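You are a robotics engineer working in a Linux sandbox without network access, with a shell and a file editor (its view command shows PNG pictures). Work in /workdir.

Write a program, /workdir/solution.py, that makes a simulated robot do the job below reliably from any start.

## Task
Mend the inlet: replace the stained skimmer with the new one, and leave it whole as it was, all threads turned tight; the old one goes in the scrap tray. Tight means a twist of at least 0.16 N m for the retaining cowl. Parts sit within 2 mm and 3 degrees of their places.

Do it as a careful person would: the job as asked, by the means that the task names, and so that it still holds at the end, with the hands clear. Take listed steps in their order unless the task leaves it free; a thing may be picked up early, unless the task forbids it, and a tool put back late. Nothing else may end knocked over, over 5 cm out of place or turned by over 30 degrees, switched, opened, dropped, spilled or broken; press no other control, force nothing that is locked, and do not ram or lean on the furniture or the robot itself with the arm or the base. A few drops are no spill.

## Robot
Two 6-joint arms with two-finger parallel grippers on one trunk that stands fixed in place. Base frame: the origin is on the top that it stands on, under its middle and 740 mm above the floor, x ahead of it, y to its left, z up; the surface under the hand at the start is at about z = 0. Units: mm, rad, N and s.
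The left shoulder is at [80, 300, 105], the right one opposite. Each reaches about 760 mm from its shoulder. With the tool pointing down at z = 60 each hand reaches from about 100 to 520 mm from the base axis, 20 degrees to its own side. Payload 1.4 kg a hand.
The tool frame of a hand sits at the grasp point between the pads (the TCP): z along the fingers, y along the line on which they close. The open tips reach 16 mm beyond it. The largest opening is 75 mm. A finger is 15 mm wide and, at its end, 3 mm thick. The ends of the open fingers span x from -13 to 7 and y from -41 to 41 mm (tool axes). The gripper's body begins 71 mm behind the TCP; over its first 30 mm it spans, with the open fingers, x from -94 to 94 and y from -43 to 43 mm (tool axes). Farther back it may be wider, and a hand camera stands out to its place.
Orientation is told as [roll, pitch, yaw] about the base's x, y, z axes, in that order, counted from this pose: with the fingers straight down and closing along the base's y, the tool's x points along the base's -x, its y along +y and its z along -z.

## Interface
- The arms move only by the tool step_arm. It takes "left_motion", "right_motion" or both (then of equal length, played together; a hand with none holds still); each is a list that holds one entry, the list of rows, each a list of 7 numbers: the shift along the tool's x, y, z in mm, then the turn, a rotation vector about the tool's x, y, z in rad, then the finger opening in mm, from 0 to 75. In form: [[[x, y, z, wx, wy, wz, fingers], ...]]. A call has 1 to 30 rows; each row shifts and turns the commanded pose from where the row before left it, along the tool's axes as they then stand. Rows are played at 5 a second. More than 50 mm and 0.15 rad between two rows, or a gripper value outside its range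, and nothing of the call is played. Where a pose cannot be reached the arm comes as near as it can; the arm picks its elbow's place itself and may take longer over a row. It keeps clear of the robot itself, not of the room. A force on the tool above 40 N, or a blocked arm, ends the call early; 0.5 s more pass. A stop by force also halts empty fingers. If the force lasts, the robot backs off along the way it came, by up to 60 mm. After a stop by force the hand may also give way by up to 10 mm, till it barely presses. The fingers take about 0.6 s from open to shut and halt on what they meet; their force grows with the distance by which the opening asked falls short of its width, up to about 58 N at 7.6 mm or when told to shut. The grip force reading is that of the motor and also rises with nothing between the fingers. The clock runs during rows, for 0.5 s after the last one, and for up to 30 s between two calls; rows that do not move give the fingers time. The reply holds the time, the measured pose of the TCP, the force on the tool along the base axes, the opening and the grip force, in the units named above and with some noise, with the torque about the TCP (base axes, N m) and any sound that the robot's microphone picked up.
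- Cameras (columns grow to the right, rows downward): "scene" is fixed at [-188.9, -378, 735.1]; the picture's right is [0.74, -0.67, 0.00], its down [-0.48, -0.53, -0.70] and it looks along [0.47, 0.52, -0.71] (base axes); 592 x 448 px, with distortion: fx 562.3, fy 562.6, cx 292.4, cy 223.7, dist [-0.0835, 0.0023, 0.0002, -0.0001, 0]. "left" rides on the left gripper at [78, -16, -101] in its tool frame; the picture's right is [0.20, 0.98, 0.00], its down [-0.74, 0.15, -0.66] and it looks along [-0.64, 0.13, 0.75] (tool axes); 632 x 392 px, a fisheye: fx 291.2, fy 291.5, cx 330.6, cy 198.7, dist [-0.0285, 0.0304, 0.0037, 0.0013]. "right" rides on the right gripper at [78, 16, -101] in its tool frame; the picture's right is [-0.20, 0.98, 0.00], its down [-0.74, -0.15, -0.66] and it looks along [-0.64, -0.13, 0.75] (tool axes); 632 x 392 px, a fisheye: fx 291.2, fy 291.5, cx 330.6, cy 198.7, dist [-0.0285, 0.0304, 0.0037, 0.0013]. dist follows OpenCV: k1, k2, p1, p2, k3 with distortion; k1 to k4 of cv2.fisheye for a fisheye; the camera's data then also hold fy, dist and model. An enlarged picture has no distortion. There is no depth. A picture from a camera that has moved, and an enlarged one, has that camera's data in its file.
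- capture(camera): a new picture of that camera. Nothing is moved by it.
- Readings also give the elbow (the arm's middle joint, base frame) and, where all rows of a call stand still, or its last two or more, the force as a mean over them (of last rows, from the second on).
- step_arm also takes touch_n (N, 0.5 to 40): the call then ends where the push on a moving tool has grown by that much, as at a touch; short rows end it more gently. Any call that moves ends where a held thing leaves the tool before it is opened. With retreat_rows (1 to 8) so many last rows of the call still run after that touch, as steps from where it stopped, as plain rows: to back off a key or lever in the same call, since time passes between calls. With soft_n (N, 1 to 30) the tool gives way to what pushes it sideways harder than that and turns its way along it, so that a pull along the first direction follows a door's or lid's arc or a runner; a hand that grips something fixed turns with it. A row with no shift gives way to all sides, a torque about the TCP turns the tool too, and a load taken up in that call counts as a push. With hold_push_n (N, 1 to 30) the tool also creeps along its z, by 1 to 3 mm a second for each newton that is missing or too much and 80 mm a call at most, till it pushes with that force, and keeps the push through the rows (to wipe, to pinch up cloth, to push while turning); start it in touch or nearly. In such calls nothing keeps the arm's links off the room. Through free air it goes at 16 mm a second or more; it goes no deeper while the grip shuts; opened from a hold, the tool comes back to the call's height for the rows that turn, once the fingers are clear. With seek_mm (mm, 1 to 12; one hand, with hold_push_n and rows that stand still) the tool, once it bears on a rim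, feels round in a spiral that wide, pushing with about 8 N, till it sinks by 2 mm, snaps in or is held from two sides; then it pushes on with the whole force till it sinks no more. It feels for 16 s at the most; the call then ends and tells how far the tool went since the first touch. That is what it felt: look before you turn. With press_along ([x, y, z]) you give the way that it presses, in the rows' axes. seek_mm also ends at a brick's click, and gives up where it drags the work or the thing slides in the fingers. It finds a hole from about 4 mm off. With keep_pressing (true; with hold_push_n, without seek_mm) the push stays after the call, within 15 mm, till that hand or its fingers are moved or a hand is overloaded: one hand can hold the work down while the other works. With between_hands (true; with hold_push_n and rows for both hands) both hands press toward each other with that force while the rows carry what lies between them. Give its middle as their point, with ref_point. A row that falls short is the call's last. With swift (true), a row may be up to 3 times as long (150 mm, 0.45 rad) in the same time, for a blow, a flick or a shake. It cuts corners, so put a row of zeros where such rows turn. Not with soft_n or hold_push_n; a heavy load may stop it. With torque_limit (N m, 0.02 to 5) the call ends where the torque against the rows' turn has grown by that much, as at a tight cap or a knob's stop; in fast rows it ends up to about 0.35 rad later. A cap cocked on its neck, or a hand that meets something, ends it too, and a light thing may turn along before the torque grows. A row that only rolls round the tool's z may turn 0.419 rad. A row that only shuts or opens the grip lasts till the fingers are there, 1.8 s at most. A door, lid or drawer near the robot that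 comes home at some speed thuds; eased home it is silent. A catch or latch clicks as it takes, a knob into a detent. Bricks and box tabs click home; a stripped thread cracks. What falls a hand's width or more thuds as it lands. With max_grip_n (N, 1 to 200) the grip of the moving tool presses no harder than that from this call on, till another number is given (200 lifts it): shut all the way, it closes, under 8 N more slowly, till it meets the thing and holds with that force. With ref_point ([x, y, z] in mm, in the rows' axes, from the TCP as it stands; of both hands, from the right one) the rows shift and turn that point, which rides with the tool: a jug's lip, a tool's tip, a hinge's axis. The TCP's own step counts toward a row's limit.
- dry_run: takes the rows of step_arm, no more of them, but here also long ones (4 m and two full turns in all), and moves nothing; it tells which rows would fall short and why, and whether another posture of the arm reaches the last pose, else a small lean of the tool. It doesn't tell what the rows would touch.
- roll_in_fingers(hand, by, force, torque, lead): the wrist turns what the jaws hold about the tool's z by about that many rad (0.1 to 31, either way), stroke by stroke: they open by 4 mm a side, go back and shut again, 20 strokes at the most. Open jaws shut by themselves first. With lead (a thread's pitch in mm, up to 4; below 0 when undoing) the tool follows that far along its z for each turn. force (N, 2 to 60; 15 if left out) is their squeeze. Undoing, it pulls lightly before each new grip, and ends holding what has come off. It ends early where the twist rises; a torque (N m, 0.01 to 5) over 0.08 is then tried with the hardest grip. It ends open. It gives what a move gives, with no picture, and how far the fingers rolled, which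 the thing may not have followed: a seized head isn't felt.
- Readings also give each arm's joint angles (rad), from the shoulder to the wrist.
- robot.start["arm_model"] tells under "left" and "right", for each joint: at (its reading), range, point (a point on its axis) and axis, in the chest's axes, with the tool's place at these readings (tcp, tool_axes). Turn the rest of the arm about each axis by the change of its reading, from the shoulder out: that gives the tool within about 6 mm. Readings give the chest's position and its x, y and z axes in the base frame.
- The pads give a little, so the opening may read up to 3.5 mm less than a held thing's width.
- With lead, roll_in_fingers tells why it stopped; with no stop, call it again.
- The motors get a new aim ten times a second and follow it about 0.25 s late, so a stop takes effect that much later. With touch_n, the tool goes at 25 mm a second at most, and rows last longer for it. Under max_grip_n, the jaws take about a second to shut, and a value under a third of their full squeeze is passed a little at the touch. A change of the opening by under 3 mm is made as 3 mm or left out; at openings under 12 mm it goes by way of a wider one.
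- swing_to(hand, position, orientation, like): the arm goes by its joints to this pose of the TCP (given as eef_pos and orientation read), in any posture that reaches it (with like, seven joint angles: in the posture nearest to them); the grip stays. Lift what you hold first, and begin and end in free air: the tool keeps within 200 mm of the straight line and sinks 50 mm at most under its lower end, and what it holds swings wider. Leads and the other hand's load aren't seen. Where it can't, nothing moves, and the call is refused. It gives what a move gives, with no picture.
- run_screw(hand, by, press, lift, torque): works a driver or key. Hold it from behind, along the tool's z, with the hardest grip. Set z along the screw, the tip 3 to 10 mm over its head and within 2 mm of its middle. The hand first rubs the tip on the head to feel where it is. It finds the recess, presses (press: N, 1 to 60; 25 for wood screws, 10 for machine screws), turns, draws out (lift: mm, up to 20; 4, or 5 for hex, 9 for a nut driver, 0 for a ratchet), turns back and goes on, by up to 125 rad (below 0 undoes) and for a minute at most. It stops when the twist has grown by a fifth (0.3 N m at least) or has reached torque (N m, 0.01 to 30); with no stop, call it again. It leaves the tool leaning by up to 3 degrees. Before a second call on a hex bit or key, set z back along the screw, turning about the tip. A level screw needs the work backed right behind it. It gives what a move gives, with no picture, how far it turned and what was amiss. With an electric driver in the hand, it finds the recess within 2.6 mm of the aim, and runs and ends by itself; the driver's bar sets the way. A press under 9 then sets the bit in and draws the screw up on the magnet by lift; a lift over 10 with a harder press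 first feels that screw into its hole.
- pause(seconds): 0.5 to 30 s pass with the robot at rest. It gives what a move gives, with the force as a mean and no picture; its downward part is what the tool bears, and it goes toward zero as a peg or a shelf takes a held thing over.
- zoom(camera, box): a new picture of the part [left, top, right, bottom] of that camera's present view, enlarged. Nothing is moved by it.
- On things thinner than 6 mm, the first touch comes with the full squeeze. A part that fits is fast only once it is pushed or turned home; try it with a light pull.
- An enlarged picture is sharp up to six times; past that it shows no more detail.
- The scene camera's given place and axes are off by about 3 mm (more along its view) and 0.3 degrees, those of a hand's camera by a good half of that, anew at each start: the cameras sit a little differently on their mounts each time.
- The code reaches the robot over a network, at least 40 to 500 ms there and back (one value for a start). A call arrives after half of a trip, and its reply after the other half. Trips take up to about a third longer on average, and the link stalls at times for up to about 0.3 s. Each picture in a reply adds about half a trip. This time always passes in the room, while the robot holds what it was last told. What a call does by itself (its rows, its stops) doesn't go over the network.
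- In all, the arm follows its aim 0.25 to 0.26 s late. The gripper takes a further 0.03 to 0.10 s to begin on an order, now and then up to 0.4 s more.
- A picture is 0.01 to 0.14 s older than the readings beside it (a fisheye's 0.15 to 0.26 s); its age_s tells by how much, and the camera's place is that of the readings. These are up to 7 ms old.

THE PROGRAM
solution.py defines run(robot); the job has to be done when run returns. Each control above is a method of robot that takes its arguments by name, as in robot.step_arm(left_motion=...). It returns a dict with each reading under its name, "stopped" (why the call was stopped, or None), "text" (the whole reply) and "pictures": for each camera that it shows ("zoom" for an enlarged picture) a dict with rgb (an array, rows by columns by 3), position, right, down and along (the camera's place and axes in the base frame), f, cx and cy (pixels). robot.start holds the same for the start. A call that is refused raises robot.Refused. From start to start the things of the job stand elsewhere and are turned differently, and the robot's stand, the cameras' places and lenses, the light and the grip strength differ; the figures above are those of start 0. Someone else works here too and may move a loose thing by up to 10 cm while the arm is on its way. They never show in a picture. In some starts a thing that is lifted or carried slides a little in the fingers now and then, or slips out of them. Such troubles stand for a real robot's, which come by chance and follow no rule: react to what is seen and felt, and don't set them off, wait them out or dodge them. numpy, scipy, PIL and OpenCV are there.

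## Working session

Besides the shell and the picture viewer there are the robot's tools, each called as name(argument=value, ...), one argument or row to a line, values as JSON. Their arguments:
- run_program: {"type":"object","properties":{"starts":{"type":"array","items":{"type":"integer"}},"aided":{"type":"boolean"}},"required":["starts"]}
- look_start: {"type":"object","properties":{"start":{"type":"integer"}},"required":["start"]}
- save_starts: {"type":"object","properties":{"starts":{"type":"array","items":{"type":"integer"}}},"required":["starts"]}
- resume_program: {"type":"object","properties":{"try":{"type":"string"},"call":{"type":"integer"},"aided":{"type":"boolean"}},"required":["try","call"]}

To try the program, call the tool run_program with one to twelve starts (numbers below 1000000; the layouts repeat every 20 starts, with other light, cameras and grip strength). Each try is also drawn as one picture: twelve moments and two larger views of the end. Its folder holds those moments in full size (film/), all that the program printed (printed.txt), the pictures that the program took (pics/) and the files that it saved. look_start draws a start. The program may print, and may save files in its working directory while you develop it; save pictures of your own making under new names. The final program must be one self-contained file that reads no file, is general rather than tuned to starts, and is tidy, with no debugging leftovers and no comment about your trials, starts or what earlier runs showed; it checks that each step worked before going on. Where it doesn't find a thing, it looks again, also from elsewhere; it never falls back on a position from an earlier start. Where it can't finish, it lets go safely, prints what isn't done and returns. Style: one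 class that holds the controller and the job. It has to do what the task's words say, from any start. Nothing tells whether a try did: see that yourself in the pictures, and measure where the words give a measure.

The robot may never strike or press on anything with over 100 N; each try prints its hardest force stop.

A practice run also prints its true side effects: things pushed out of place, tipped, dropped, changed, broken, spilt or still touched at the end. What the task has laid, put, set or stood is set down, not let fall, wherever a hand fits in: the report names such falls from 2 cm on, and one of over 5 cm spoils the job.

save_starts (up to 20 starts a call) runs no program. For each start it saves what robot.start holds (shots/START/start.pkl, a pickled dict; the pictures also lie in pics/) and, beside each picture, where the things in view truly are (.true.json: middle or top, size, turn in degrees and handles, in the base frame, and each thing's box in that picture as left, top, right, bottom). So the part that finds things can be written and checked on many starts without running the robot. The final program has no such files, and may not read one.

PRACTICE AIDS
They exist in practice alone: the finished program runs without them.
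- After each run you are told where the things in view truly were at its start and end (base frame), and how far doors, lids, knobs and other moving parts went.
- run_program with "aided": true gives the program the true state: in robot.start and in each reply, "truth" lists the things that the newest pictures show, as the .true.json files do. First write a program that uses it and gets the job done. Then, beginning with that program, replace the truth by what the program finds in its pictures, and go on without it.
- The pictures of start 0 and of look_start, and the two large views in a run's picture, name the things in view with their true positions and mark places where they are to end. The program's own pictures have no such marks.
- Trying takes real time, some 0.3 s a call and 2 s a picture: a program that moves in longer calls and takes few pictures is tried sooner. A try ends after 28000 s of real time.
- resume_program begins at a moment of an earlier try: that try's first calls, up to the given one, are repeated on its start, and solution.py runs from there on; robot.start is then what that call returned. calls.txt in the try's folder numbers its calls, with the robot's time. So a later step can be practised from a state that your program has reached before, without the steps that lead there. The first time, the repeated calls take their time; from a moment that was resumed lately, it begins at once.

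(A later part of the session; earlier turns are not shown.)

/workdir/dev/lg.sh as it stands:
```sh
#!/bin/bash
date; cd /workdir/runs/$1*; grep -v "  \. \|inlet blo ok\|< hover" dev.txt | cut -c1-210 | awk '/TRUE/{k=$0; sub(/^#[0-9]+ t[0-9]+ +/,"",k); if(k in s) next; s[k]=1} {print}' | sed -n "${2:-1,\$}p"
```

```bash
cd /workdir/dev; sed -n 830,1240p core5.py
```

```text
        self.play(hand, self.still(hand, 6 if opening == 0 else 4), max_grip_n=float(force))

    def rest(self, hand):
        goal = upright([self.poses[BLOCK][0, 3] - 30, 300 * SIDE[hand], 130], 0.0)
        if np.linalg.norm(gap(self.tool(hand), goal)[:3]) > 15:
            self.travel(hand, goal)

    def make_way_for(self, hand):
        self.rest("left" if hand == "right" else "right")

    def hover(self, hand, place, wish=0.0):
        """Brings a hand's camera over a place, as near as the room allows. Tells whether the arm gets there."""
        place = np.array([np.clip(place[0], 165, self.poses[BLOCK][0, 3] + 20), place[1], 100 if self.load(hand) else 135])
        yaw, merit = self.choose_yaw(hand, [place], wish=wish)
        if merit > -15:
            self.make_way_for(hand)
            self.opening[hand] = 0.0 if self.load(hand) else 75.0
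            self.travel(hand, upright(place, yaw))
        return merit > -15

    # ---- seeing

    def scene(self):
        picture = self.call("capture", camera="scene")["pictures"]["scene"]
        return as_view(picture, camera_pose(picture))

    def view(self, hand, points=None):
        """A picture of a hand's camera, enlarged round the points if any are given. The gripper is masked."""
        camera = self.camera(hand, self.errors[hand])
        eye = self.tool(hand) @ camera
        if points is None:
            picture = self.call("capture", camera=hand)["pictures"][hand]
        else:
            pixels = project(self.lens[hand], carry(inverse(eye), points))
            size = np.array(self.lens[hand]["rgb"].shape[1::-1])
            low = np.clip(pixels.min(0), 0, size - 60)
            high = np.clip(pixels.max(0), low + 60, size)
            picture = self.call("zoom", camera=hand, box=[float(edge) for edge in (*low, *high)])["pictures"]["zoom"]
        view = as_view(picture, eye)
        finger = np.vstack([FINGER, FINGER + [0, 1, 1.7]]) + [0, self.state[hand + "_width"] / 2, 0]
        for piece in (finger, finger * [1, -1, 1], grid([7], steps(64, 16), [-64, -101])):
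            pixels = project(view, carry(inverse(camera), piece))
            cv2.fillConvexPoly(view["free"], cv2.convexHull(np.clip(pixels, -3000, 3000).astype(np.int32)), 0)
        return view

    def model(self, view, name):
        """A function that gives the edges of a thing that show in a view if it has a certain pose."""
        carried = [(self.where(part)[:3, 3], part) for part in self.held if part != name and part not in self.built]

        def edges(pose):
            eye = carry(inverse(pose), view["eye"][:3, 3])
            curve = edges_of(name, eye)
            hiding = [(carry(inverse(pose), foot), part) for foot, part in carried]
            if name == BLOCK:
                hiding += [(UP * height, part) for part, height in self.built.items()]
            for foot, part in hiding:
                for radius, top in PARTS[part]["tiers"]:
                    curve = curve[~behind_cylinder(eye, curve[:, :3], foot, radius + 2, top + 2)]
            return curve if len(curve) else edges_of(name, eye)
        return edges

    def fit(self, view, name, guess, reach, spread, swing=0.0, axis=UP):
        """A thing's pose in a view and its covariance, or None if it is not near the guess."""
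        pose, on_edge, covariance = spot(view, self.model(view, name), guess, reach, 0.6 if name in PARTS else 2.5, spread, swing, axis)
        share, count = (0.45, 30) if name in PARTS else (0.6, 20) if name == BLOCK else (0.65, 45) if name == SPARES else (0.75, 30)
        doubtful = name in (OLD, NEW) or name in PARTS and PARTS[name]["pieces"][0] in self.astray
        if doubtful and not colours_match(view, name, pose):
            return None, None
        return (pose, covariance) if on_edge.mean() > share and on_edge.sum() >= count else (None, None)

    def scan(self, view, name, centre, reach, least=0.2):
        """Likely poses of a thing anywhere within reach of a place, the best first."""
        grain, period = {BLOCK: (3.5, np.pi / 2), SPARES: (6.0, np.pi), SCRAP: (6.0, np.pi)}.get(name, (1.6, 0.01))
        tile = 15 * grain
        places = grid(steps(reach, tile), steps(reach, tile), [0]) + [*centre[:2], 0]
        poses = [frame(place + UP * (self.ground(place) if name in PARTS else 0), UP * yaw)
                 for place in places for yaw in np.arange(0, period, grain / 28)]
        shifts = grid(steps(7 * grain, grain), steps(7 * grain, grain), [0])
        found = []
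        for score, pose in sweep(view, self.model(view, name), poses, shifts, grain):
            taken = [other for other in found if abs(wrap(heading(pose) - heading(other), period)) < 0.35]
            taken += [self.poses[BLOCK]] if name in (SPARES, SCRAP) else []
            if score > least and all(np.linalg.norm(pose[:2, 3] - other[:2, 3]) > 15 * grain for other in taken):
                found.append(pose)
        return found[:4]

    @staticmethod
    def surroundings(name, pose, reach):
        """Points round a thing that a picture of it should take in."""
        radius, top = (PARTS[name]["tiers"][0][0], PARTS[name]["tiers"][-1][1]) if name in PARTS else \
            (68, BLOCK_TOP) if name == BLOCK else (82, TRAY_RIM)
        return carry(pose, np.vstack([ring(radius + reach, height, 12)[:, :3] for height in (0, top)]))

    def observe(self, hand, name, guess=None, reach=8.0):
        """Looks closely at where a thing should stand and notes its pose if it is there."""
        name = BLOCK if name in self.built else name
        guess = self.where(name) if guess is None else guess
        view = self.view(hand, self.surroundings(name, guess, reach))
        if name in PARTS:
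            pose, _ = self.fit(view, name, guess, reach, [2, 2, 2, 0.01, 0.01, 1e-4])
        else:
            pose, _ = self.fit(view, name, guess, reach, [3, 3, 2.5, 0.002, 0.002, 0.05], swing=0.15)
        if pose is None or abs(pose[2, 3] - guess[2, 3]) > (6 if name in PARTS else 9):
            return False
        self.poses[name] = frame(pose[:3, 3], UP * heading(pose))
        return True

    def search_here(self, hand, name, centre, reach):
        guesses = self.scan(self.view(hand), name, centre, reach)
        if name in PARTS:
            return any(self.observe(hand, name, self.grounded(guess[:3, 3])) for guess in guesses)
        return any(self.observe(hand, name, guess, 12.0) for guess in guesses)

    def find(self, hand, name, near=None, reach=130.0):
        """Makes sure of where a thing is: first where it was, then round there, then from other places."""
        name = BLOCK if name in self.built else name
        if name in self.poses and self.observe(hand, name, reach=12.0):
            return
        if name in self.loose():
            self.lose(name)
            raise RuntimeError(f"the {name} is no longer where it was")
        centre = (self.where(name) if near is None else near)[:3, 3]
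        if self.tool(hand)[2, 3] > 85 and np.linalg.norm((self.tool(hand)[:3, 3] - centre)[:2]) < 80 and self.search_here(hand, name, centre, reach):
            return
        for x, y in ((0, 0), (-50, 70), (-50, -70), (-110, 0), (20, 50), (20, -50)):
            if self.hover(hand, centre + [x, y, 0]) and self.search_here(hand, name, centre, reach):
                return
        raise RuntimeError(f"the {name} is not to be seen")

    def measure_grip(self, name):
        """Measures how a part sits in the fingers now. Tells whether that is still as they took it."""
        hand, guess = self.held[name][0], self.where(name)
        view = self.view(hand, self.surroundings(name, guess, 8.0))
        for reach, swing in ((4.0, 0.06), (14.0, 0.45)):
            pose, _ = self.fit(view, name, guess, reach, [2, 2, 2, 0.01, 0.05, 1e-4], swing, axis=(0, 1, 0))
            if pose is not None:
                grip = inverse(self.tool(hand)) @ pose
                self.held[name] = (hand, grip)
                return np.abs(grip[:3, 3] - UP * PARTS[name]["grasp"]).max() < PARTS[name]["play"] and tilt(grip) < 0.09
        return False

    def check_grip(self, name):
        if not self.measure_grip(name):
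            raise RuntimeError(f"the {name} has slid in the fingers")
        return self.where(name)

    def on_block(self, hand, name, guess):
        """A part's pose relative to the block, or None if it is not near the guess."""
        self.find(hand, BLOCK)
        guess = self.poses[BLOCK] @ guess
        view = self.view(hand, self.surroundings(name, guess, 8.0))
        for reach, swing in ((5.0, 0.0), (10.0, 0.2)):
            pose, _ = self.fit(view, name, guess, reach, [2, 2, 2, 0.06, 0.06, 1e-4], swing, inverse(guess)[:3, :3] @ view["eye"][:3, 0])
            if pose is not None:
                return inverse(self.poses[BLOCK]) @ pose
        return None

    def seated(self, hand, name):
        seat = frame(UP * PARTS[name]["seat"])
        pose = self.on_block(hand, name, seat)
        return pose is not None and np.linalg.norm(pose[:3, 3] - seat[:3, 3]) < 2.2 and tilt(pose) < 0.04

    # ---- finding the inlet and learning the arms' errors

    def find_camera_mount(self, hand):
        """Corrects the camera's place on its hand by the outline of the fingers."""
        half = FINGER_OUTLINE + [0, self.state[hand + "_width"] / 2, 0]
        pieces = ((0, 1, 12, 0.1), (1, 2, 3, 0.2), (3, 4, 5, 0.2), (4, 5, 14, 0.1))
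        finger = np.vstack([line(half[a], half[b], count, margin, (LIGHT, -1, 1)) for a, b, count, margin in pieces])
        curve = np.vstack([finger, finger * [1, -1, 1, 1, -1, 1, 1, -1, 1]])
        view = as_view(self.lens[hand], self.mount[hand])
        view["layers"][LIGHT] = view["rgb"][..., 1] / 100.0
        shifts = grid(steps(5, 0.5), steps(5, 0.5), [0]) @ self.mount[hand][:3, :3].T
        pose = sweep(view, lambda _: curve, [np.eye(4)], shifts, 0.8)[0][1]
        pose, on_edge, _ = fit_edges(view, curve, pose, np.array([3.0] * 3 + [1e-5] * 3), (5, 3, 3))
        if on_edge.mean() > 0.6:
            self.mount[hand] = inverse(pose) @ self.mount[hand]

    def find_inlet(self):
        """Finds the block with its cowl in the scene picture. Both arms are then made to agree with this place."""
        for _ in range(3):
            view = self.scene()
            block, cowl = self.model(view, BLOCK), self.model(view, COWL)
            seat = frame(UP * self.built[COWL])

            def inlet(pose):
                return np.vstack([block(pose)[::2], cowl(pose @ seat)[::2] + np.r_[seat[:3, 3], np.zeros(6)]])

            poses = [frame([x, y, 0], UP * yaw) for x, y in grid(np.arange(150, 440, 45.0), steps(225, 45.0)) for yaw in steps(0.7, 0.175)]
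            score, pose = sweep(view, inlet, poses, grid(steps(21, 3.0), steps(21, 3.0), [0]), 3.0)[0]
            if score > 0.45:
                self.poses[BLOCK] = pose
                return
        raise RuntimeError("the inlet is not to be seen")

    def sight(self, hand, reach):
        """The block's pose before the camera and its covariance, however wrong the arm's readings are."""
        guess = self.poses[BLOCK]
        view = self.view(hand, self.surroundings(BLOCK, guess, reach))
        pose, covariance = self.fit(view, BLOCK, guess, reach, [10, 10, 7, 0.06, 0.06, 0.06], swing=0.15)
        return None if pose is None else (self.angles(hand), inverse(view["eye"]) @ pose, covariance)

    def learn(self, hand, sightings):
        """Fits the arm's errors and the block's heading to sightings. Gives the worst miss in standard deviations."""
        noise = np.diag([0.6] * 3 + [0.0025] * 3) ** 2
        weights = [np.linalg.cholesky(np.linalg.inv(noise + 4 * covariance)).T for _, _, covariance in sightings]

        def block(v):
            return frame([*self.poses[BLOCK][:2, 3], 0], UP * (heading(self.poses[BLOCK]) + v[-1]))

        def misses(v):
            errors = v[:-1] * ARM_SPREAD
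            seen = [self.true_pose(hand, angles, errors) @ self.camera(hand, errors) @ pose for angles, pose, _ in sightings]
            return np.concatenate([weight @ gap(np.eye(4), inverse(pose) @ block(v)) for weight, pose in zip(weights, seen)] + [v])

        fit = least_squares(misses, np.r_[self.errors[hand] / ARM_SPREAD, 0], max_nfev=8)
        self.errors[hand], self.poses[BLOCK] = fit.x[:-1] * ARM_SPREAD, block(fit.x)
        return np.abs(fit.fun[:6 * len(sightings)]).max()

    def calibrate(self, hand):
        for _ in range(3):
            sightings, worst = [], 0.0
            for x, y, z, yaw in STATIONS:
                place = self.poses[BLOCK][:3, 3] * [1, 1, 0] + [x, y * SIDE[hand], z]
                place[0] = max(place[0], 165.0)
                self.travel(hand, upright(place, yaw * SIDE[hand]))
                self.touch[hand] = float(np.clip(10 + 2 * np.linalg.norm(self.state[hand + "_force"]), self.touch[hand], 35))
                sighting = self.sight(hand, 12.0 if sightings else 35.0)
                if sighting is None:
                    for guess in self.scan(self.view(hand), BLOCK, self.poses[BLOCK][:3, 3], 150.0):
                        before, self.poses[BLOCK] = self.poses[BLOCK], guess
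                        sighting = self.sight(hand, 12.0)
                        if sighting:
                            sightings = []
                            break
                        self.poses[BLOCK] = before
                if sighting:
                    sightings.append(sighting)
                    worst = self.learn(hand, sightings)
            if len(sightings) >= len(STATIONS) - 1 and worst < 5:
                return
        raise RuntimeError(f"the {hand} hand gets no steady view of the block")

    def survey(self, hand):
        """Learns an arm's errors and finds out which tray stands on its side."""
        for each in SIDE:
            self.rest(each)
        self.calibrate(hand)
        for tray in (SCRAP, SPARES):
            if tray not in self.hand_at:
                with suppress(RuntimeError):
                    self.find(hand, tray, moved(self.poses[BLOCK], [-10, 175 * SIDE[hand], 0]))
                    self.hand_at[tray] = hand
                    return
        raise RuntimeError(f"no tray is to be seen on the {hand}")

    # ---- taking and placing

    def straddle(self, hand, name, yaw=None):
        """Brings the open fingers down on either side of a part, looking at it all the way."""
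        part = PARTS[name]
        low, high = part["grasp"], part["tiers"][-1][1] + TIPS + 12

        def above(height):
            return upright(self.where(name)[:3, 3] + UP * height, turn)

        self.make_way_for(hand)
        for _ in range(5):
            if name == NEW and self.beneath(self.poses[NEW][:3, 3]) == SPARES:
                self.find_spare()
            first, turn = self.where(name)[:3, 3], yaw
            self.opening[hand] = part["opening"]
            if yaw is None:
                guide = UPPER if name == UPPER else self.beneath(first)
                turn = self.choose_yaw(hand, [first + UP * low, first + UP * (low + 25)], name, None, heading(self.where(guide)) if guide else None)[0]
            self.travel(hand, above(high))
            self.find(hand, name)
            for height, within in ((low + 13, 1.3), (low, 1.0)):
                if np.linalg.norm(self.where(name)[:3, 3] - first) > 10:
                    break
                self.move(hand, above(height), 8.0, within)
                if not self.observe(hand, name, reach=5.0):
                    break
            else:
                if np.linalg.norm(gap(self.tool(hand), above(low))[:3]) > 1.3:
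                    self.move(hand, above(low), 4.0, 1.0)
                return
        raise RuntimeError(f"the fingers do not get round the {name}")

    def clasp(self, hand, name, force=200.0):
        self.grip(hand, 0, force)
        if not -5 < self.state[hand + "_width"] - 2 * PARTS[name]["tiers"][0][0] < 0.3:
            self.grip(hand, PARTS[name]["opening"])
            raise RuntimeError(f"the fingers did not shut on the {name}")
        tool = self.tool(hand)
        self.held[name] = (hand, inverse(tool) @ frame(self.where(name)[:3, 3], UP * heading(tool)))

    def release(self, name):
        hand = self.held[name][0]
        self.poses[name] = frame(self.where(name)[:3, 3], UP * heading(self.where(name)))
        del self.held[name]
        self.grip(hand, PARTS[name]["opening"])
        if name in self.built:
            del self.poses[name]

    def holding(self, name, foot, yaw):
        """The tool's pose that puts a held part upright with its foot at a place."""
        return frame(foot, UP * yaw) @ inverse(self.held[name][1])

    def spacer_held(self, name):
        """Tells whether the white ring's lower edge shows where a lifted stack has its foot."""
        pose = self.where(name)
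        view = self.view(self.held[name][0], self.surroundings(name, pose, 8.0))
        arc = ring(19, 0, 120)[:, :3]
        arc = arc[arc[:, :2] @ unit(carry(inverse(pose), view["eye"][:3, 3])[:2]) > 13]
        pixels = project(view, carry(inverse(view["eye"]) @ pose, [arc - 1.8 * UP, arc + 2.5 * UP]))
        below, above = view["layers"][LIGHT].ravel()[pixel_index(view, pixels)].mean(1)
        return above - below > 0.3

    def raise_off(self, name):
        """Lifts a held part straight off what it stands on."""
        hand, foot = self.held[name][0], self.where(name)[:3, 3]
        yaw = self.yaw(hand, self.tool(hand))
        self.built.pop(name, None)
        self.poses.pop(name, None)
        self.move(hand, self.holding(name, foot + 5.5 * UP, yaw), 1.5, 1.3)
        self.check_grip(name)
        if PARTS[name]["pieces"][:2] == STACK[:2] and not self.spacer_held(name):
            raise RuntimeError(f"the {SPACER} stayed behind")
        rise = self.safe_height(hand, self.holding(name, foot, yaw), 7.0) - self.holding(name, foot, yaw)[2, 3]
        for height in np.linspace(5.5, rise, int(np.ceil(max(0, rise - 9) / 25)) + 1)[1:]:
            self.move(hand, self.holding(name, foot + height * UP, yaw), 4.0, 1.5)
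            self.check_grip(name)

    def pick(self, name):
        hand = self.hand_for(name)
        self.straddle(hand, name)
        self.clasp(hand, name)
        self.raise_off(name)

    def touch_down(self, name, foot, yaw, press):
        hand = self.held[name][0]
        self.play(hand, self.rows_to(hand, self.holding(name, foot - 2 * UP, yaw), 0.8), touch_n=5.0)
        self.play(hand, self.still(hand, 6), hold_push_n=press)

    def set_down(self, name, foot):
        """Stands a held part on the table or in a tray."""
        hand = self.held[name][0]
        yaw = self.choose_yaw(hand, [foot + UP * PARTS[name]["grasp"]], name)[0]
        self.travel(hand, self.holding(name, foot + 12 * UP, yaw))
        self.measure_grip(name)
        self.move(hand, self.holding(name, foot + 5 * UP, yaw), 3.0, 1.5)
        for _ in range(3):
            self.touch_down(name, foot, yaw, 5.0)
            if self.where(name)[2, 3] < foot[2] + 4.5:
                break
        else:
            raise RuntimeError(f"something is in the way of the {name}")
        self.release(name)
        standing = self.observe(hand, name, frame(foot, UP * yaw))
        self.withdraw(hand, name)
        if not standing:
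            self.lose(name)
            raise RuntimeError(f"the {name} does not stand where it was put")

    def withdraw(self, hand, name):
        tool, foot = self.tool(hand), self.where(name)[:3, 3]
        self.move(hand, upright([*tool[:2, 3], foot[2] + PARTS[name]["tiers"][0][1] + TIPS + 8], self.yaw(hand, tool)), 8.0)

    def free_place(self, name, view=None):
        """A place on the near side of the block where a held part and the open hand have room, and where a view shows nothing."""
        block, radius = self.poses[BLOCK][:3, 3], PARTS[name]["tiers"][0][0]
        first, wish = (125.0, -0.5) if name == COWL else (100.0, 0.2)
        toward = np.arctan2(-block[1], -block[0])
        rated = []
        for distance, angle in grid(first + np.arange(0, 61, 15.0), toward + steps(1.2, 0.15)):
            foot = np.array([block[0] + distance * np.cos(angle), block[1] + distance * np.sin(angle), 0.0])
            room = self.clearance(ring(radius, 0, 12, foot[:2])[:, :3] - 100 * UP, name)
            clutter = 0.0 if view is None else 200 * unevenness(view, foot + grid(steps(radius + 15, 3), steps(radius + 15, 3), [10]))
            rated.append((min(room, 45.0) - clutter - 0.2 * distance - 12 * abs(angle - toward - wish), tuple(foot)))
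        hands = {self.held[name][0], self.hand_for(name)}
        for _, foot in sorted(rated, reverse=True)[:30]:
            if all(self.choose_yaw(hand, [foot + UP * PARTS[name]["grasp"]], name)[1] > 9 for hand in hands):
                return np.array(foot)
        raise RuntimeError(f"there is no free place for the {name}")

    def seat(self, name, height, yaw=None):
        """Lowers a held part over what is built and presses it onto its seat, which is at this height."""
        hand = self.held[name][0]
        top = max([BOSS_TIERS[-1][1]] + [level + PARTS[part]["tiers"][-1][1] for part, level in self.built.items()])
        if yaw is None:
            axis = self.poses[BLOCK][:3, 3]
            yaw = self.choose_yaw(hand, [axis + UP * (level + PARTS[name]["grasp"]) for level in (height, top + 7)], name)[0]
        for _ in range(4):
            axis = self.poses[BLOCK][:3, 3]
            self.travel(hand, self.holding(name, axis + UP * (top + 7), yaw))
            self.find(hand, BLOCK)
            if np.linalg.norm(self.poses[BLOCK][:2, 3] - axis[:2]) < 15:
                break
        levels = [level for level in (top + 4, top - 13, top - 35) if level > height + 10] + [height + 7, height + 5]
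        for level in levels:
            self.check_grip(name)
            goal = self.holding(name, self.poses[BLOCK][:3, 3] + UP * level, yaw)
            self.move(hand, goal, 3.0, 0.6 if level < height + 6 else 1.0)
            self.observe(hand, BLOCK, reach=5.0)
        foot = self.poses[BLOCK][:3, 3] + UP * height
        self.check_grip(name)
        self.touch_down(name, foot, yaw, 8.0)
        for attempt in range(3):
            self.observe(hand, BLOCK, reach=5.0)
            foot = self.poses[BLOCK][:3, 3] + UP * height
```

```bash
cd /workdir/dev; sed -n 1240,1640p core5.py
```

```text
            foot = self.poses[BLOCK][:3, 3] + UP * height
            if abs(self.check_grip(name)[2, 3] - foot[2] + 1.5) < 3.3:
                return
            self.play(hand, self.still(hand, 8), hold_push_n=10.0, **({"seek_mm": 4.0} if attempt else {}))
        raise RuntimeError(f"the {name} does not go down onto its seat")

    def fit_part(self, name):
        hand = self.hand_for(name)
        self.pick(name)
        self.seat(name, PARTS[name]["seat"])
        self.release(name)
        seated = self.seated(hand, name)
        self.withdraw(hand, name)
        if not seated:
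            self.lose(name)
            raise RuntimeError(f"the {name} does not sit in its place")
        del self.poses[name]
        self.built[name] = PARTS[name]["seat"]

    # ---- the cowl's thread

    def stroke_ends(self, hand):
        bearing = self.bearing(hand, self.poses[BLOCK][:3, 3])
        return bearing - 1.72, bearing + 1.72

    def turn_cowl(self, angle, pace, **options):
        """Turns the held cowl about the inlet's axis, following the thread. Gives the angle that the hand turned."""
        hand, foot = self.held[COWL][0], self.where(COWL)[:3, 3]
        start = self.yaw(hand, self.tool(hand))
        turns = np.linspace(0, angle, int(abs(angle) / pace) + 2)[1:]
        poses = [self.holding(COWL, foot + UP * THREAD_PITCH * turn / (2 * np.pi), start + turn) for turn in turns]
        self.play(hand, self.rows_through(hand, poses) + self.still(hand, 1), **options)
        return self.yaw(hand, self.tool(hand)) - start

    def regrip_cowl(self, hand, yaw, force=200.0):
        if COWL in self.held:
            self.release(COWL)
        self.move(hand, upright(self.where(COWL)[:3, 3] + UP * PARTS[COWL]["grasp"], yaw), 10.0)
        self.find(hand, BLOCK)
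        self.move(hand, upright(self.where(COWL)[:3, 3] + UP * PARTS[COWL]["grasp"], yaw), 10.0, 1.2)
        self.clasp(hand, COWL, force)

    def cowl_rise(self, hand):
        """Measures how far the cowl stands above its seat."""
        pose = self.on_block(hand, COWL, frame(UP * self.built[COWL]))
        if pose is None:
            raise RuntimeError(f"the {COWL} is not to be seen on the block")
        self.built[COWL] = pose[2, 3]
        return pose[2, 3] - PARTS[COWL]["seat"]

    def unscrew_cowl(self, hand):
        """Turns the cowl till its thread has run out and it follows a light lift."""
        self.straddle(hand, COWL, self.stroke_ends(hand)[0])
        for number in range(12):
            start, end = self.stroke_ends(hand)
            if number:
                self.regrip_cowl(hand, start)
            else:
                self.clasp(hand, COWL)
            self.unscrewed += self.turn_cowl(end - start, 0.13)
            if self.unscrewed > 2 * np.pi * THREAD_LENGTH / THREAD_PITCH + 0.5:
                tool = self.tool(hand)
                self.move(hand, moved(tool, 4 * UP), 0.8, 1.2)
                if self.cowl_rise(hand) > THREAD_LENGTH + 1.5:
                    del self.built[COWL]
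                    self.check_grip(COWL)
                    self.raise_off(COWL)
                    return
                self.move(hand, tool, 0.8, 1.0)
            self.cowl_rise(hand)
        raise RuntimeError(f"the {COWL} does not come off")

    def screw_cowl(self, hand):
        if COWL in self.built:
            self.straddle(hand, COWL, self.stroke_ends(hand)[1])
            self.clasp(hand, COWL, TURNING_GRIP)
        else:
            self.pick(COWL)
            self.seat(COWL, PARTS[COWL]["seat"] + THREAD_LENGTH, self.stroke_ends(hand)[1])
            self.built[COWL] = self.where(COWL)[2, 3] - self.poses[BLOCK][2, 3]
        for number in range(12):
            end, start = self.stroke_ends(hand)
            if number:
                self.regrip_cowl(hand, start, TURNING_GRIP if number < 7 else 200.0)
            stopped = self.turn_cowl(end - start, 0.08, torque_limit=0.25) > end - start + 0.06
            if self.cowl_rise(hand) < 1.2 and (stopped or number >= 7) and self.tighten_cowl(hand):
                self.release(COWL)
                self.withdraw(hand, COWL)
                return
        raise RuntimeError(f"the {COWL} does not get tight")

    def tighten_cowl(self, hand):
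        """Turns on in small steps till the twist is well over what is asked, or begins to carry the block along."""
        self.regrip_cowl(hand, self.stroke_ends(hand)[1] - 1.0)
        before = None
        for _ in range(24):
            self.play(hand, [[0.0, 0.0, 0.0, 0.0, 0.0, 0.03, 0.0]] + self.still(hand, 1))
            self.find(hand, BLOCK)
            before = heading(self.poses[BLOCK]) if before is None else before
            twist, dragged = self.state[hand + "_torque"][2], wrap(before - heading(self.poses[BLOCK]))
            if twist > 0.55 or twist > 0.25 and dragged > 0.015:
                return True
        return False

    # ---- putting things right after a slip

    def suspects(self, view, piece):
        """Places in a view where the middle of a piece may be: at round things and at things of its colour."""
        centre, eye = self.astray[piece], view["eye"][:3, 3]
        rounds = [carry(pose, middle(piece)) for pose in self.scan(view, piece, centre, 190.0)]
        marks = sum(zip_longest(rounds, islice(blobs(view, piece, centre, 260.0), 4)), ())
        places = []
        for mark in (mark for mark in marks if mark is not None):
            ray = eye + (mark - eye) * (eye[2] - np.arange(80.0, 0, -2)[:, None]) / (eye[2] - mark[2])
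            places.append(next(point for point in ray if point[2] < self.ground(point) + middle(piece)[2] + 6))
        taken = []
        for place in [*places, carry(self.on_inlet(piece), middle(piece))]:
            match = of_hue(view, piece, place + grid(steps(15, 3), steps(15, 3), [0]))
            if match.sum() > 20 and place[0] < self.poses[BLOCK][0, 3] + 90 and all(np.linalg.norm(place - other) > 9 for other in taken):
                taken.append(place)
                yield place

    def credible(self, view, piece, pose):
        """Tells whether a piece could lie so: it has its colour there, runs into nothing and is not where another is known to be."""
        centre, corners = carry(pose, middle(piece)), carry(pose, corner_rings(piece)[:, :3])
        others = [carry(self.where(name), middle(part) + UP * FLANGE * number)
                  for name in (*self.built, *self.loose()) for number, part in enumerate(PARTS[name]["pieces"])]
        apart = piece == COWL or all((np.abs(centre - other) > [10, 10, 6.5]).any() for other in others)
        return apart and min(corners[:, 2].min(), self.clearance(corners, inside=self.beneath(centre))) > -7 and colours_match(view, piece, pose)

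    def found(self, hand, name, pose):
        """Notes where a part that was astray has turned up. If it sits on its seat, it counts as built."""
        self.astray = {piece: place for piece, place in self.astray.items() if piece not in PARTS[name]["pieces"]}
        self.poses[name] = frame(pose[:3, 3]) if stands(pose) else pose
        height = self.on_inlet(name)[2, 3] - self.poses[BLOCK][2, 3]
        if stands(pose) and np.linalg.norm(gap(pose, self.on_inlet(name))[:3]) < 6 and (name == COWL or self.seated(hand, name)):
            self.built[name] = height
            del self.poses[name]

    def find_lots(self, hand, view, centre):
        """Looks for pieces of the stack that still stand on one another."""
        for name, part in PARTS.items():
            if len(part["pieces"]) > 1 and {*part["pieces"]} <= {*self.astray}:
                guesses = [self.grounded(guess[:3, 3]) for guess in self.scan(view, name, centre, 190.0, 0.4)]
                guesses = [guess for guess in guesses if self.clearance(carry(guess, [UP]), inside=self.beneath(guess[:3, 3])) > 0]
                if any(self.observe(hand, name, guess) for guess in [*guesses, self.on_inlet(name)]):
                    self.found(hand, name, self.poses[name])

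    def close_view(self, hand, piece, centre):
        return self.view(hand, centre + np.vstack([np.eye(3), -np.eye(3)]) * (PIECES[piece]["tiers"][0][0] * 1.5 + 18))

    def gather_clues(self, hand, overview, piece):
        """Ways in which a piece may lie, each as score, piece, pose and the view that shows it. One that plainly stands is found."""
        clues = []
        for place in self.suspects(overview, piece):
            view = self.close_view(hand, piece, place)
            ways = [(score, pose) for score, pose in tumbled(view, piece, place, 12.0) if score > 0.3 and self.credible(view, piece, pose)]
            if ways and stands(ways[0][1]) and all(pose[2, 2] > 0.95 or score < ways[0][0] - 0.1 for score, pose in ways):
                if self.observe(hand, piece, frame(ways[0][1][:3, 3])):
                    self.found(hand, piece, self.poses[piece])
                    return []
            clues += [(score, piece, pose, view) for score, pose in ways[:3]]
            if ways and ways[0][0] > 0.5:
                break
        return clues

    def confirm(self, hand, clues):
        """Notes the poses of those pieces whose clues hold from this new side, the surest first."""
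        rated = []
        for score, piece, pose, earlier in clues:
            view = self.close_view(hand, piece, carry(pose, middle(piece)))
            again, seen = polish(view, piece, pose, 8.0)
            pose = triangulate(piece, [(earlier, pose), (view, seen)])
            if again > 0.3 and score + again > 0.8 and pose is not None:
                rated.append((score + again, piece, pose, view))
        for _, piece, pose, view in sorted(rated, key=lambda clue: -clue[0]):
            if piece in self.astray and self.credible(view, piece, pose):
                height = carry(pose, corner_rings(piece)[:, :3])[:, 2].min() - self.ground(carry(pose, middle(piece)))
                self.found(hand, piece, moved(pose, -UP * height) if abs(height) < 5 else pose)

    def seek(self):
        """Looks round for the pieces that are astray, till all are found or one that was found has to be taken up first."""
        clues = []
        for number, yaw in enumerate([0.0, -1.3, 0.8, -2.4] * 4):
            if not self.astray or number > 3 and self.awkward():
                return
            piece, centre = next(iter(self.astray.items()))
            place = clues[0][2][:3, 3] if number % 2 and clues else centre + [*ROUND[number // 2], 0]
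            hand = self.hand_at[SPARES if place[1] * SIDE[self.hand_at[SPARES]] > -70 else SCRAP]
            if not self.hover(hand, place, yaw * SIDE[hand]):
                continue
            self.observe(hand, BLOCK)
            view = self.view(hand)
            self.find_lots(hand, view, centre)
            self.confirm(hand, [clue for clue in clues if clue[1] in self.astray][:10])
            clues = sorted((clue for piece in list(self.astray) for clue in self.gather_clues(hand, view, piece)), key=lambda clue: -clue[0])

    def awkward(self):
        """The loose parts that their hand cannot take as they lie, or that lie on the block or on something else."""
        names = []
        for name in self.loose():
            foot = self.poses[name][:3, 3]
            if name == OLD and self.scrapped():
                continue
            if (not stands(self.poses[name]) or foot[2] > TRAY_FLOOR + 4
                    or self.choose_yaw(self.hand_for(name), [foot + UP * PARTS[name]["grasp"]], name)[1] < 0):
                names.append(name)
        return names

    def rate_slanted(self, hand, pose, hull, name):
        """The merit of a pose of the hand by the room round it. The wrist keeps off the robot, and the leaflet leans back behind the block."""
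        points = carry(pose, hull)
        wrist = 6 + carry(pose, [0, 0, -240])[0] - min(140.0, pose[0, 3])
        leaflet = self.poses[BLOCK][0, 3] + 70 - (points @ [1, 0, -0.3]).max()
        return 3 * min(6.0, wrist, leaflet, self.clearance(points, name, self.beneath(pose[:3, 3]))) - self.strain(hand, pose)

    def holds_on(self, name):
        """Ways to take a part however it lies, each as merit, name, hand and the tool's pose. The best lean toward its upright."""
        pose = self.poses[name]
        centre, hull = carry(pose, middle(PARTS[name]["pieces"][0])), self.hull(None, PARTS[name]["opening"])
        for yaw, slant in grid(np.arctan2(pose[1, 2], pose[0, 2]) + np.arange(12) * np.pi / 6, steps(SLANT, SLANT / 5)):
            tool = upright(centre, yaw) @ frame(turn=[0, slant, 0]) @ frame([0, 0, 5 - TIPS])
            rise = max(0.0, self.rise_to_clear(carry(tool, hull), 1.5, name, self.beneath(centre)))
            if abs(tool[:3, 1] @ pose[:3, 2]) < 0.2 and rise < 12:
                tool = moved(tool, UP * min(rise, 8.0))
                cost = 5 * max(0.0, rise - 4.5) + 25 * np.arccos(np.clip(-tool[:3, 2] @ pose[:3, 2], -1, 0.98)) + 4 * abs(slant)
                merits = {hand: self.rate_slanted(hand, tool, hull, name) for hand in SIDE}
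                yield from ((merit - cost, name, hand, tool) for hand, merit in merits.items() if merit > -12)

    def take_up(self, name, hand, tool):
        """Takes a part with the tool at this pose. What lies close by may be moved too, and is to be looked for anew."""
        pose = self.poses[name]
        self.make_way_for(hand)
        self.opening[hand] = PARTS[name]["opening"]
        self.travel(hand, moved(tool, 40 * UP))
        self.move(hand, moved(tool, 15 * UP), 8.0, 1.5)
        for other in self.loose():
            if np.linalg.norm(self.poses[other][:3, 3] - pose[:3, 3]) < 45:
                self.lose(other)
        with suppress(RuntimeError):
            self.move(hand, tool, 3.0, 1.5)
        self.held[name] = (hand, inverse(self.tool(hand)) @ pose)
        self.grip(hand, 0)
        self.astray = {piece: place for piece, place in self.astray.items() if piece not in PARTS[name]["pieces"]}

    def unload(self, name):
        """Puts whatever a hand holds of a part on a free place, as nearly upright as the hand can lean, to be looked at anew."""
        hand, grip = self.held[name]
        tool = self.tool(hand)
        self.move(hand, moved(tool, UP * max(10.0, self.safe_height(hand, tool, 20.0) - tool[2, 3])), 4.0)
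        foot, hull, rated = self.free_place(name, self.scene()), self.hull(hand, PARTS[name]["opening"]), []
        wanted = np.arctan2(grip[0, 2], -grip[2, 2])
        for yaw, slant in grid(self.bearing(hand, foot) + steps(2.1, 0.3), np.clip(wanted, -SLANT, SLANT) * np.linspace(0, 1, 6)):
            tool = upright(foot, yaw) @ frame(turn=[0, slant, 0])
            tool = moved(tool, foot - carry(tool @ grip, middle(name)))
            tool = moved(tool, -UP * carry(tool, hull)[:, 2].min())
            turning = abs(yaw - self.yaw(hand, self.tool(hand)))
            rated.append((self.rate_slanted(hand, tool, hull, name) - 25 * abs(wanted - slant) - 0.5 * turning, tool))
        tool = max(rated, key=lambda item: item[0])[1]
        self.travel(hand, moved(tool, 30 * UP), 20.0)
        for _ in range(2):
            self.play(hand, self.rows_to(hand, moved(tool, -UP), 2.0), touch_n=5.0)
        self.play(hand, self.still(hand, 6), hold_push_n=5.0, press_along=[*map(float, -tool[2, :3])])
        self.lose(name)
        self.grip(hand, PARTS[name]["opening"])
        self.move(hand, moved(self.tool(hand), 50 * UP), 8.0)

    def empty_hands(self):
        for name in list(self.held):
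            if name in self.built:
                self.release(name)
            else:
                self.unload(name)

    def check_inlet(self):
        """Tells whether the uppermost of the open inlet's parts still sits in its place."""
        if COWL in self.built or not self.built:
            return True
        hand, top = self.hand_at[SPARES], max(self.built, key=self.built.get)
        if any(self.hover(hand, self.poses[BLOCK][:3, 3], yaw * SIDE[hand]) and self.seated(hand, top) for yaw in (0.0, -1.3)):
            return True
        self.lose(top)
        return False

    def recover(self):
        """Empties the hands, finds what has fallen and stands it where it can be taken again."""
        for _ in range(14):
            self.empty_hands()
            self.seek()
            holds = [hold for name in self.awkward() for hold in self.holds_on(name)]
            if holds:
                self.take_up(*max(holds, key=lambda hold: hold[0])[1:])
            elif self.astray or self.awkward():
                raise LookupError(f"the {' and the '.join([*self.astray, *self.awkward()])} cannot be got at")
            elif self.check_inlet():
                return
        raise LookupError("the parts cannot all be stood up")

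    # ---- the job

    def find_spare(self):
        hand = self.hand_at[SPARES]
        self.make_way_for(hand)
        self.travel(hand, upright(self.poses[SPARES][:3, 3] * [1, 1, 0] + [-20, 0, 110], 0.0))
        self.find(hand, SPARES)
        self.find(hand, NEW, self.poses[SPARES])

    def remove_cowl(self):
        if COWL in self.built:
            self.unscrew_cowl(self.hand_for(COWL))
            self.set_down(COWL, self.free_place(COWL))

    def remove_stack(self):
        for name in sorted({*self.built} - {OLD}, key=self.built.get, reverse=True):
            self.pick(name)
            self.set_down(name, self.free_place(name))

    def scrap_skimmer(self):
        if self.scrapped():
            return
        hand = self.hand_for(OLD)
        self.pick(OLD)
        for _ in range(4):
            centre = self.poses[SCRAP][:3, 3] * [1, 1, 0]
            yaw = self.choose_yaw(hand, [centre + UP * (TRAY_FLOOR + PARTS[OLD]["grasp"])], OLD, wish=0.0)[0]
            self.travel(hand, self.holding(OLD, centre + 40 * UP, yaw))
            self.find(hand, SCRAP)
            if np.linalg.norm(self.poses[SCRAP][:2, 3] - centre[:2]) < 20:
                break
        self.set_down(OLD, self.poses[SCRAP][:3, 3] + UP * TRAY_FLOOR)
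        self.find(hand, SCRAP)
        if not self.scrapped():
            raise RuntimeError(f"the {OLD} is not in the {SCRAP}")

    def build(self, *pieces):
        """Fits those of the pieces that are not on the block, in their order."""
        for piece in pieces:
            for name in self.loose():
                if PARTS[name]["pieces"][0] == piece:
                    self.fit_part(name)

    def close_inlet(self):
        self.build(NEW, *STACK)
        self.screw_cowl(self.hand_for(COWL))

    def insist(self, step):
        """Does a step. After trouble things are put right, and it is tried again."""
        for attempt in range(TRIES):
            try:
                if attempt:
                    self.recover()
                return step()
            except RuntimeError as trouble:
                if attempt == TRIES - 1:
                    raise
                print(f"Trying again: {trouble}.")

    def let_go(self):
        for _ in range(2):
            with suppress(RuntimeError, self.robot.Refused):
                self.empty_hands()
        for hand in SIDE:
            with suppress(RuntimeError, self.robot.Refused):
                if BLOCK in self.poses and not self.load(hand):
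                    self.rest(hand)

    def mend(self):
        plan = [("find the inlet", self.find_inlet),
                ("look round with the right hand", lambda: self.survey("right")),
                ("look round with the left hand", lambda: self.survey("left")),
                ("find the new skimmer", self.find_spare),
                ("take the cowl off", self.remove_cowl),
                ("take the rings and cones off", self.remove_stack),
                ("put the stained skimmer in the scrap tray", self.scrap_skimmer),
                ("fit the new skimmer", lambda: self.build(NEW)),
                ("fit the rings and cones", lambda: self.build(NEW, *STACK)),
                ("screw the cowl on tight", self.close_inlet)]
        for hand in SIDE:
            self.find_camera_mount(hand)
        try:
            while plan:
                self.insist(plan[0][1])
                plan.pop(0)
        except (RuntimeError, LookupError, self.robot.Refused) as trouble:
            print(f"Stopped: {trouble}. Not done: {'; '.join(words for words, _ in plan)}.")
        self.let_go()
        if not plan:
            print("The inlet is mended.")


def run(robot):
    InletJob(robot).mend()
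```

```bash
cd /workdir/dev; ./lg.sh 028_start67 '1,110p'; cat ../runs/028_start67/printed.txt | head -30; ls ../runs/028_start67
```

```text
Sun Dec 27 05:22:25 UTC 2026
Trying again: the retaining cowl slipped out of the fingers.
Trying again: the retaining cowl slipped out of the fingers.
Trying again: the retaining cowl slipped out of the fingers.
Trying again: the retaining cowl slipped out of the fingers.
Trying again: the retaining cowl slipped out of the fingers.
Trying again: the retaining cowl slipped out of the fingers.
Stopped: the retaining cowl slipped out of the fingers. Not done: take the cowl off; take the rings and cones off; put the stained skimmer in the scrap tray; fit the new skimmer; fit the rings and cones; screw the cowl on tight.
calls.txt
dev.txt
film
film.png
log.pkl
pics
printed.txt
s0005.jpg
s0007.jpg
s0009.jpg
s0011.jpg
s0013.jpg
s0016.jpg
s0019.jpg
s0021.jpg
s0023.jpg
s0025.jpg
s0027.jpg
s0030.jpg
s0032.jpg
s0034.jpg
s0036.jpg
s0039.jpg
s0042.jpg
s0045.jpg
s0046.jpg
s0049.jpg
s0053.jpg
s0054.jpg
s0057.jpg
s0062.jpg
s0063.jpg
s0066.jpg
s0070.jpg
s0071.jpg
s0074.jpg
s0079.jpg
s0080.jpg
s0083.jpg
s0088.jpg
s0089.jpg
s0090.jpg
s0093.jpg
s0095.jpg
s0097.jpg
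s0100.jpg
s0103.jpg
s0105.jpg
s0107.jpg
s0110.jpg
s0117.jpg
s0120.jpg
s0122.jpg
s0128.jpg
s0130.jpg
s0133.jpg
s0136.jpg
s0142.jpg
s0145.jpg
s0147.jpg
s0153.jpg
s0156.jpg
s0158.jpg
s0165.jpg
s0168.jpg
s0171.jpg
snaps.pkl
solution.pysed: -e expression #1, char 7: extra characters after command
```

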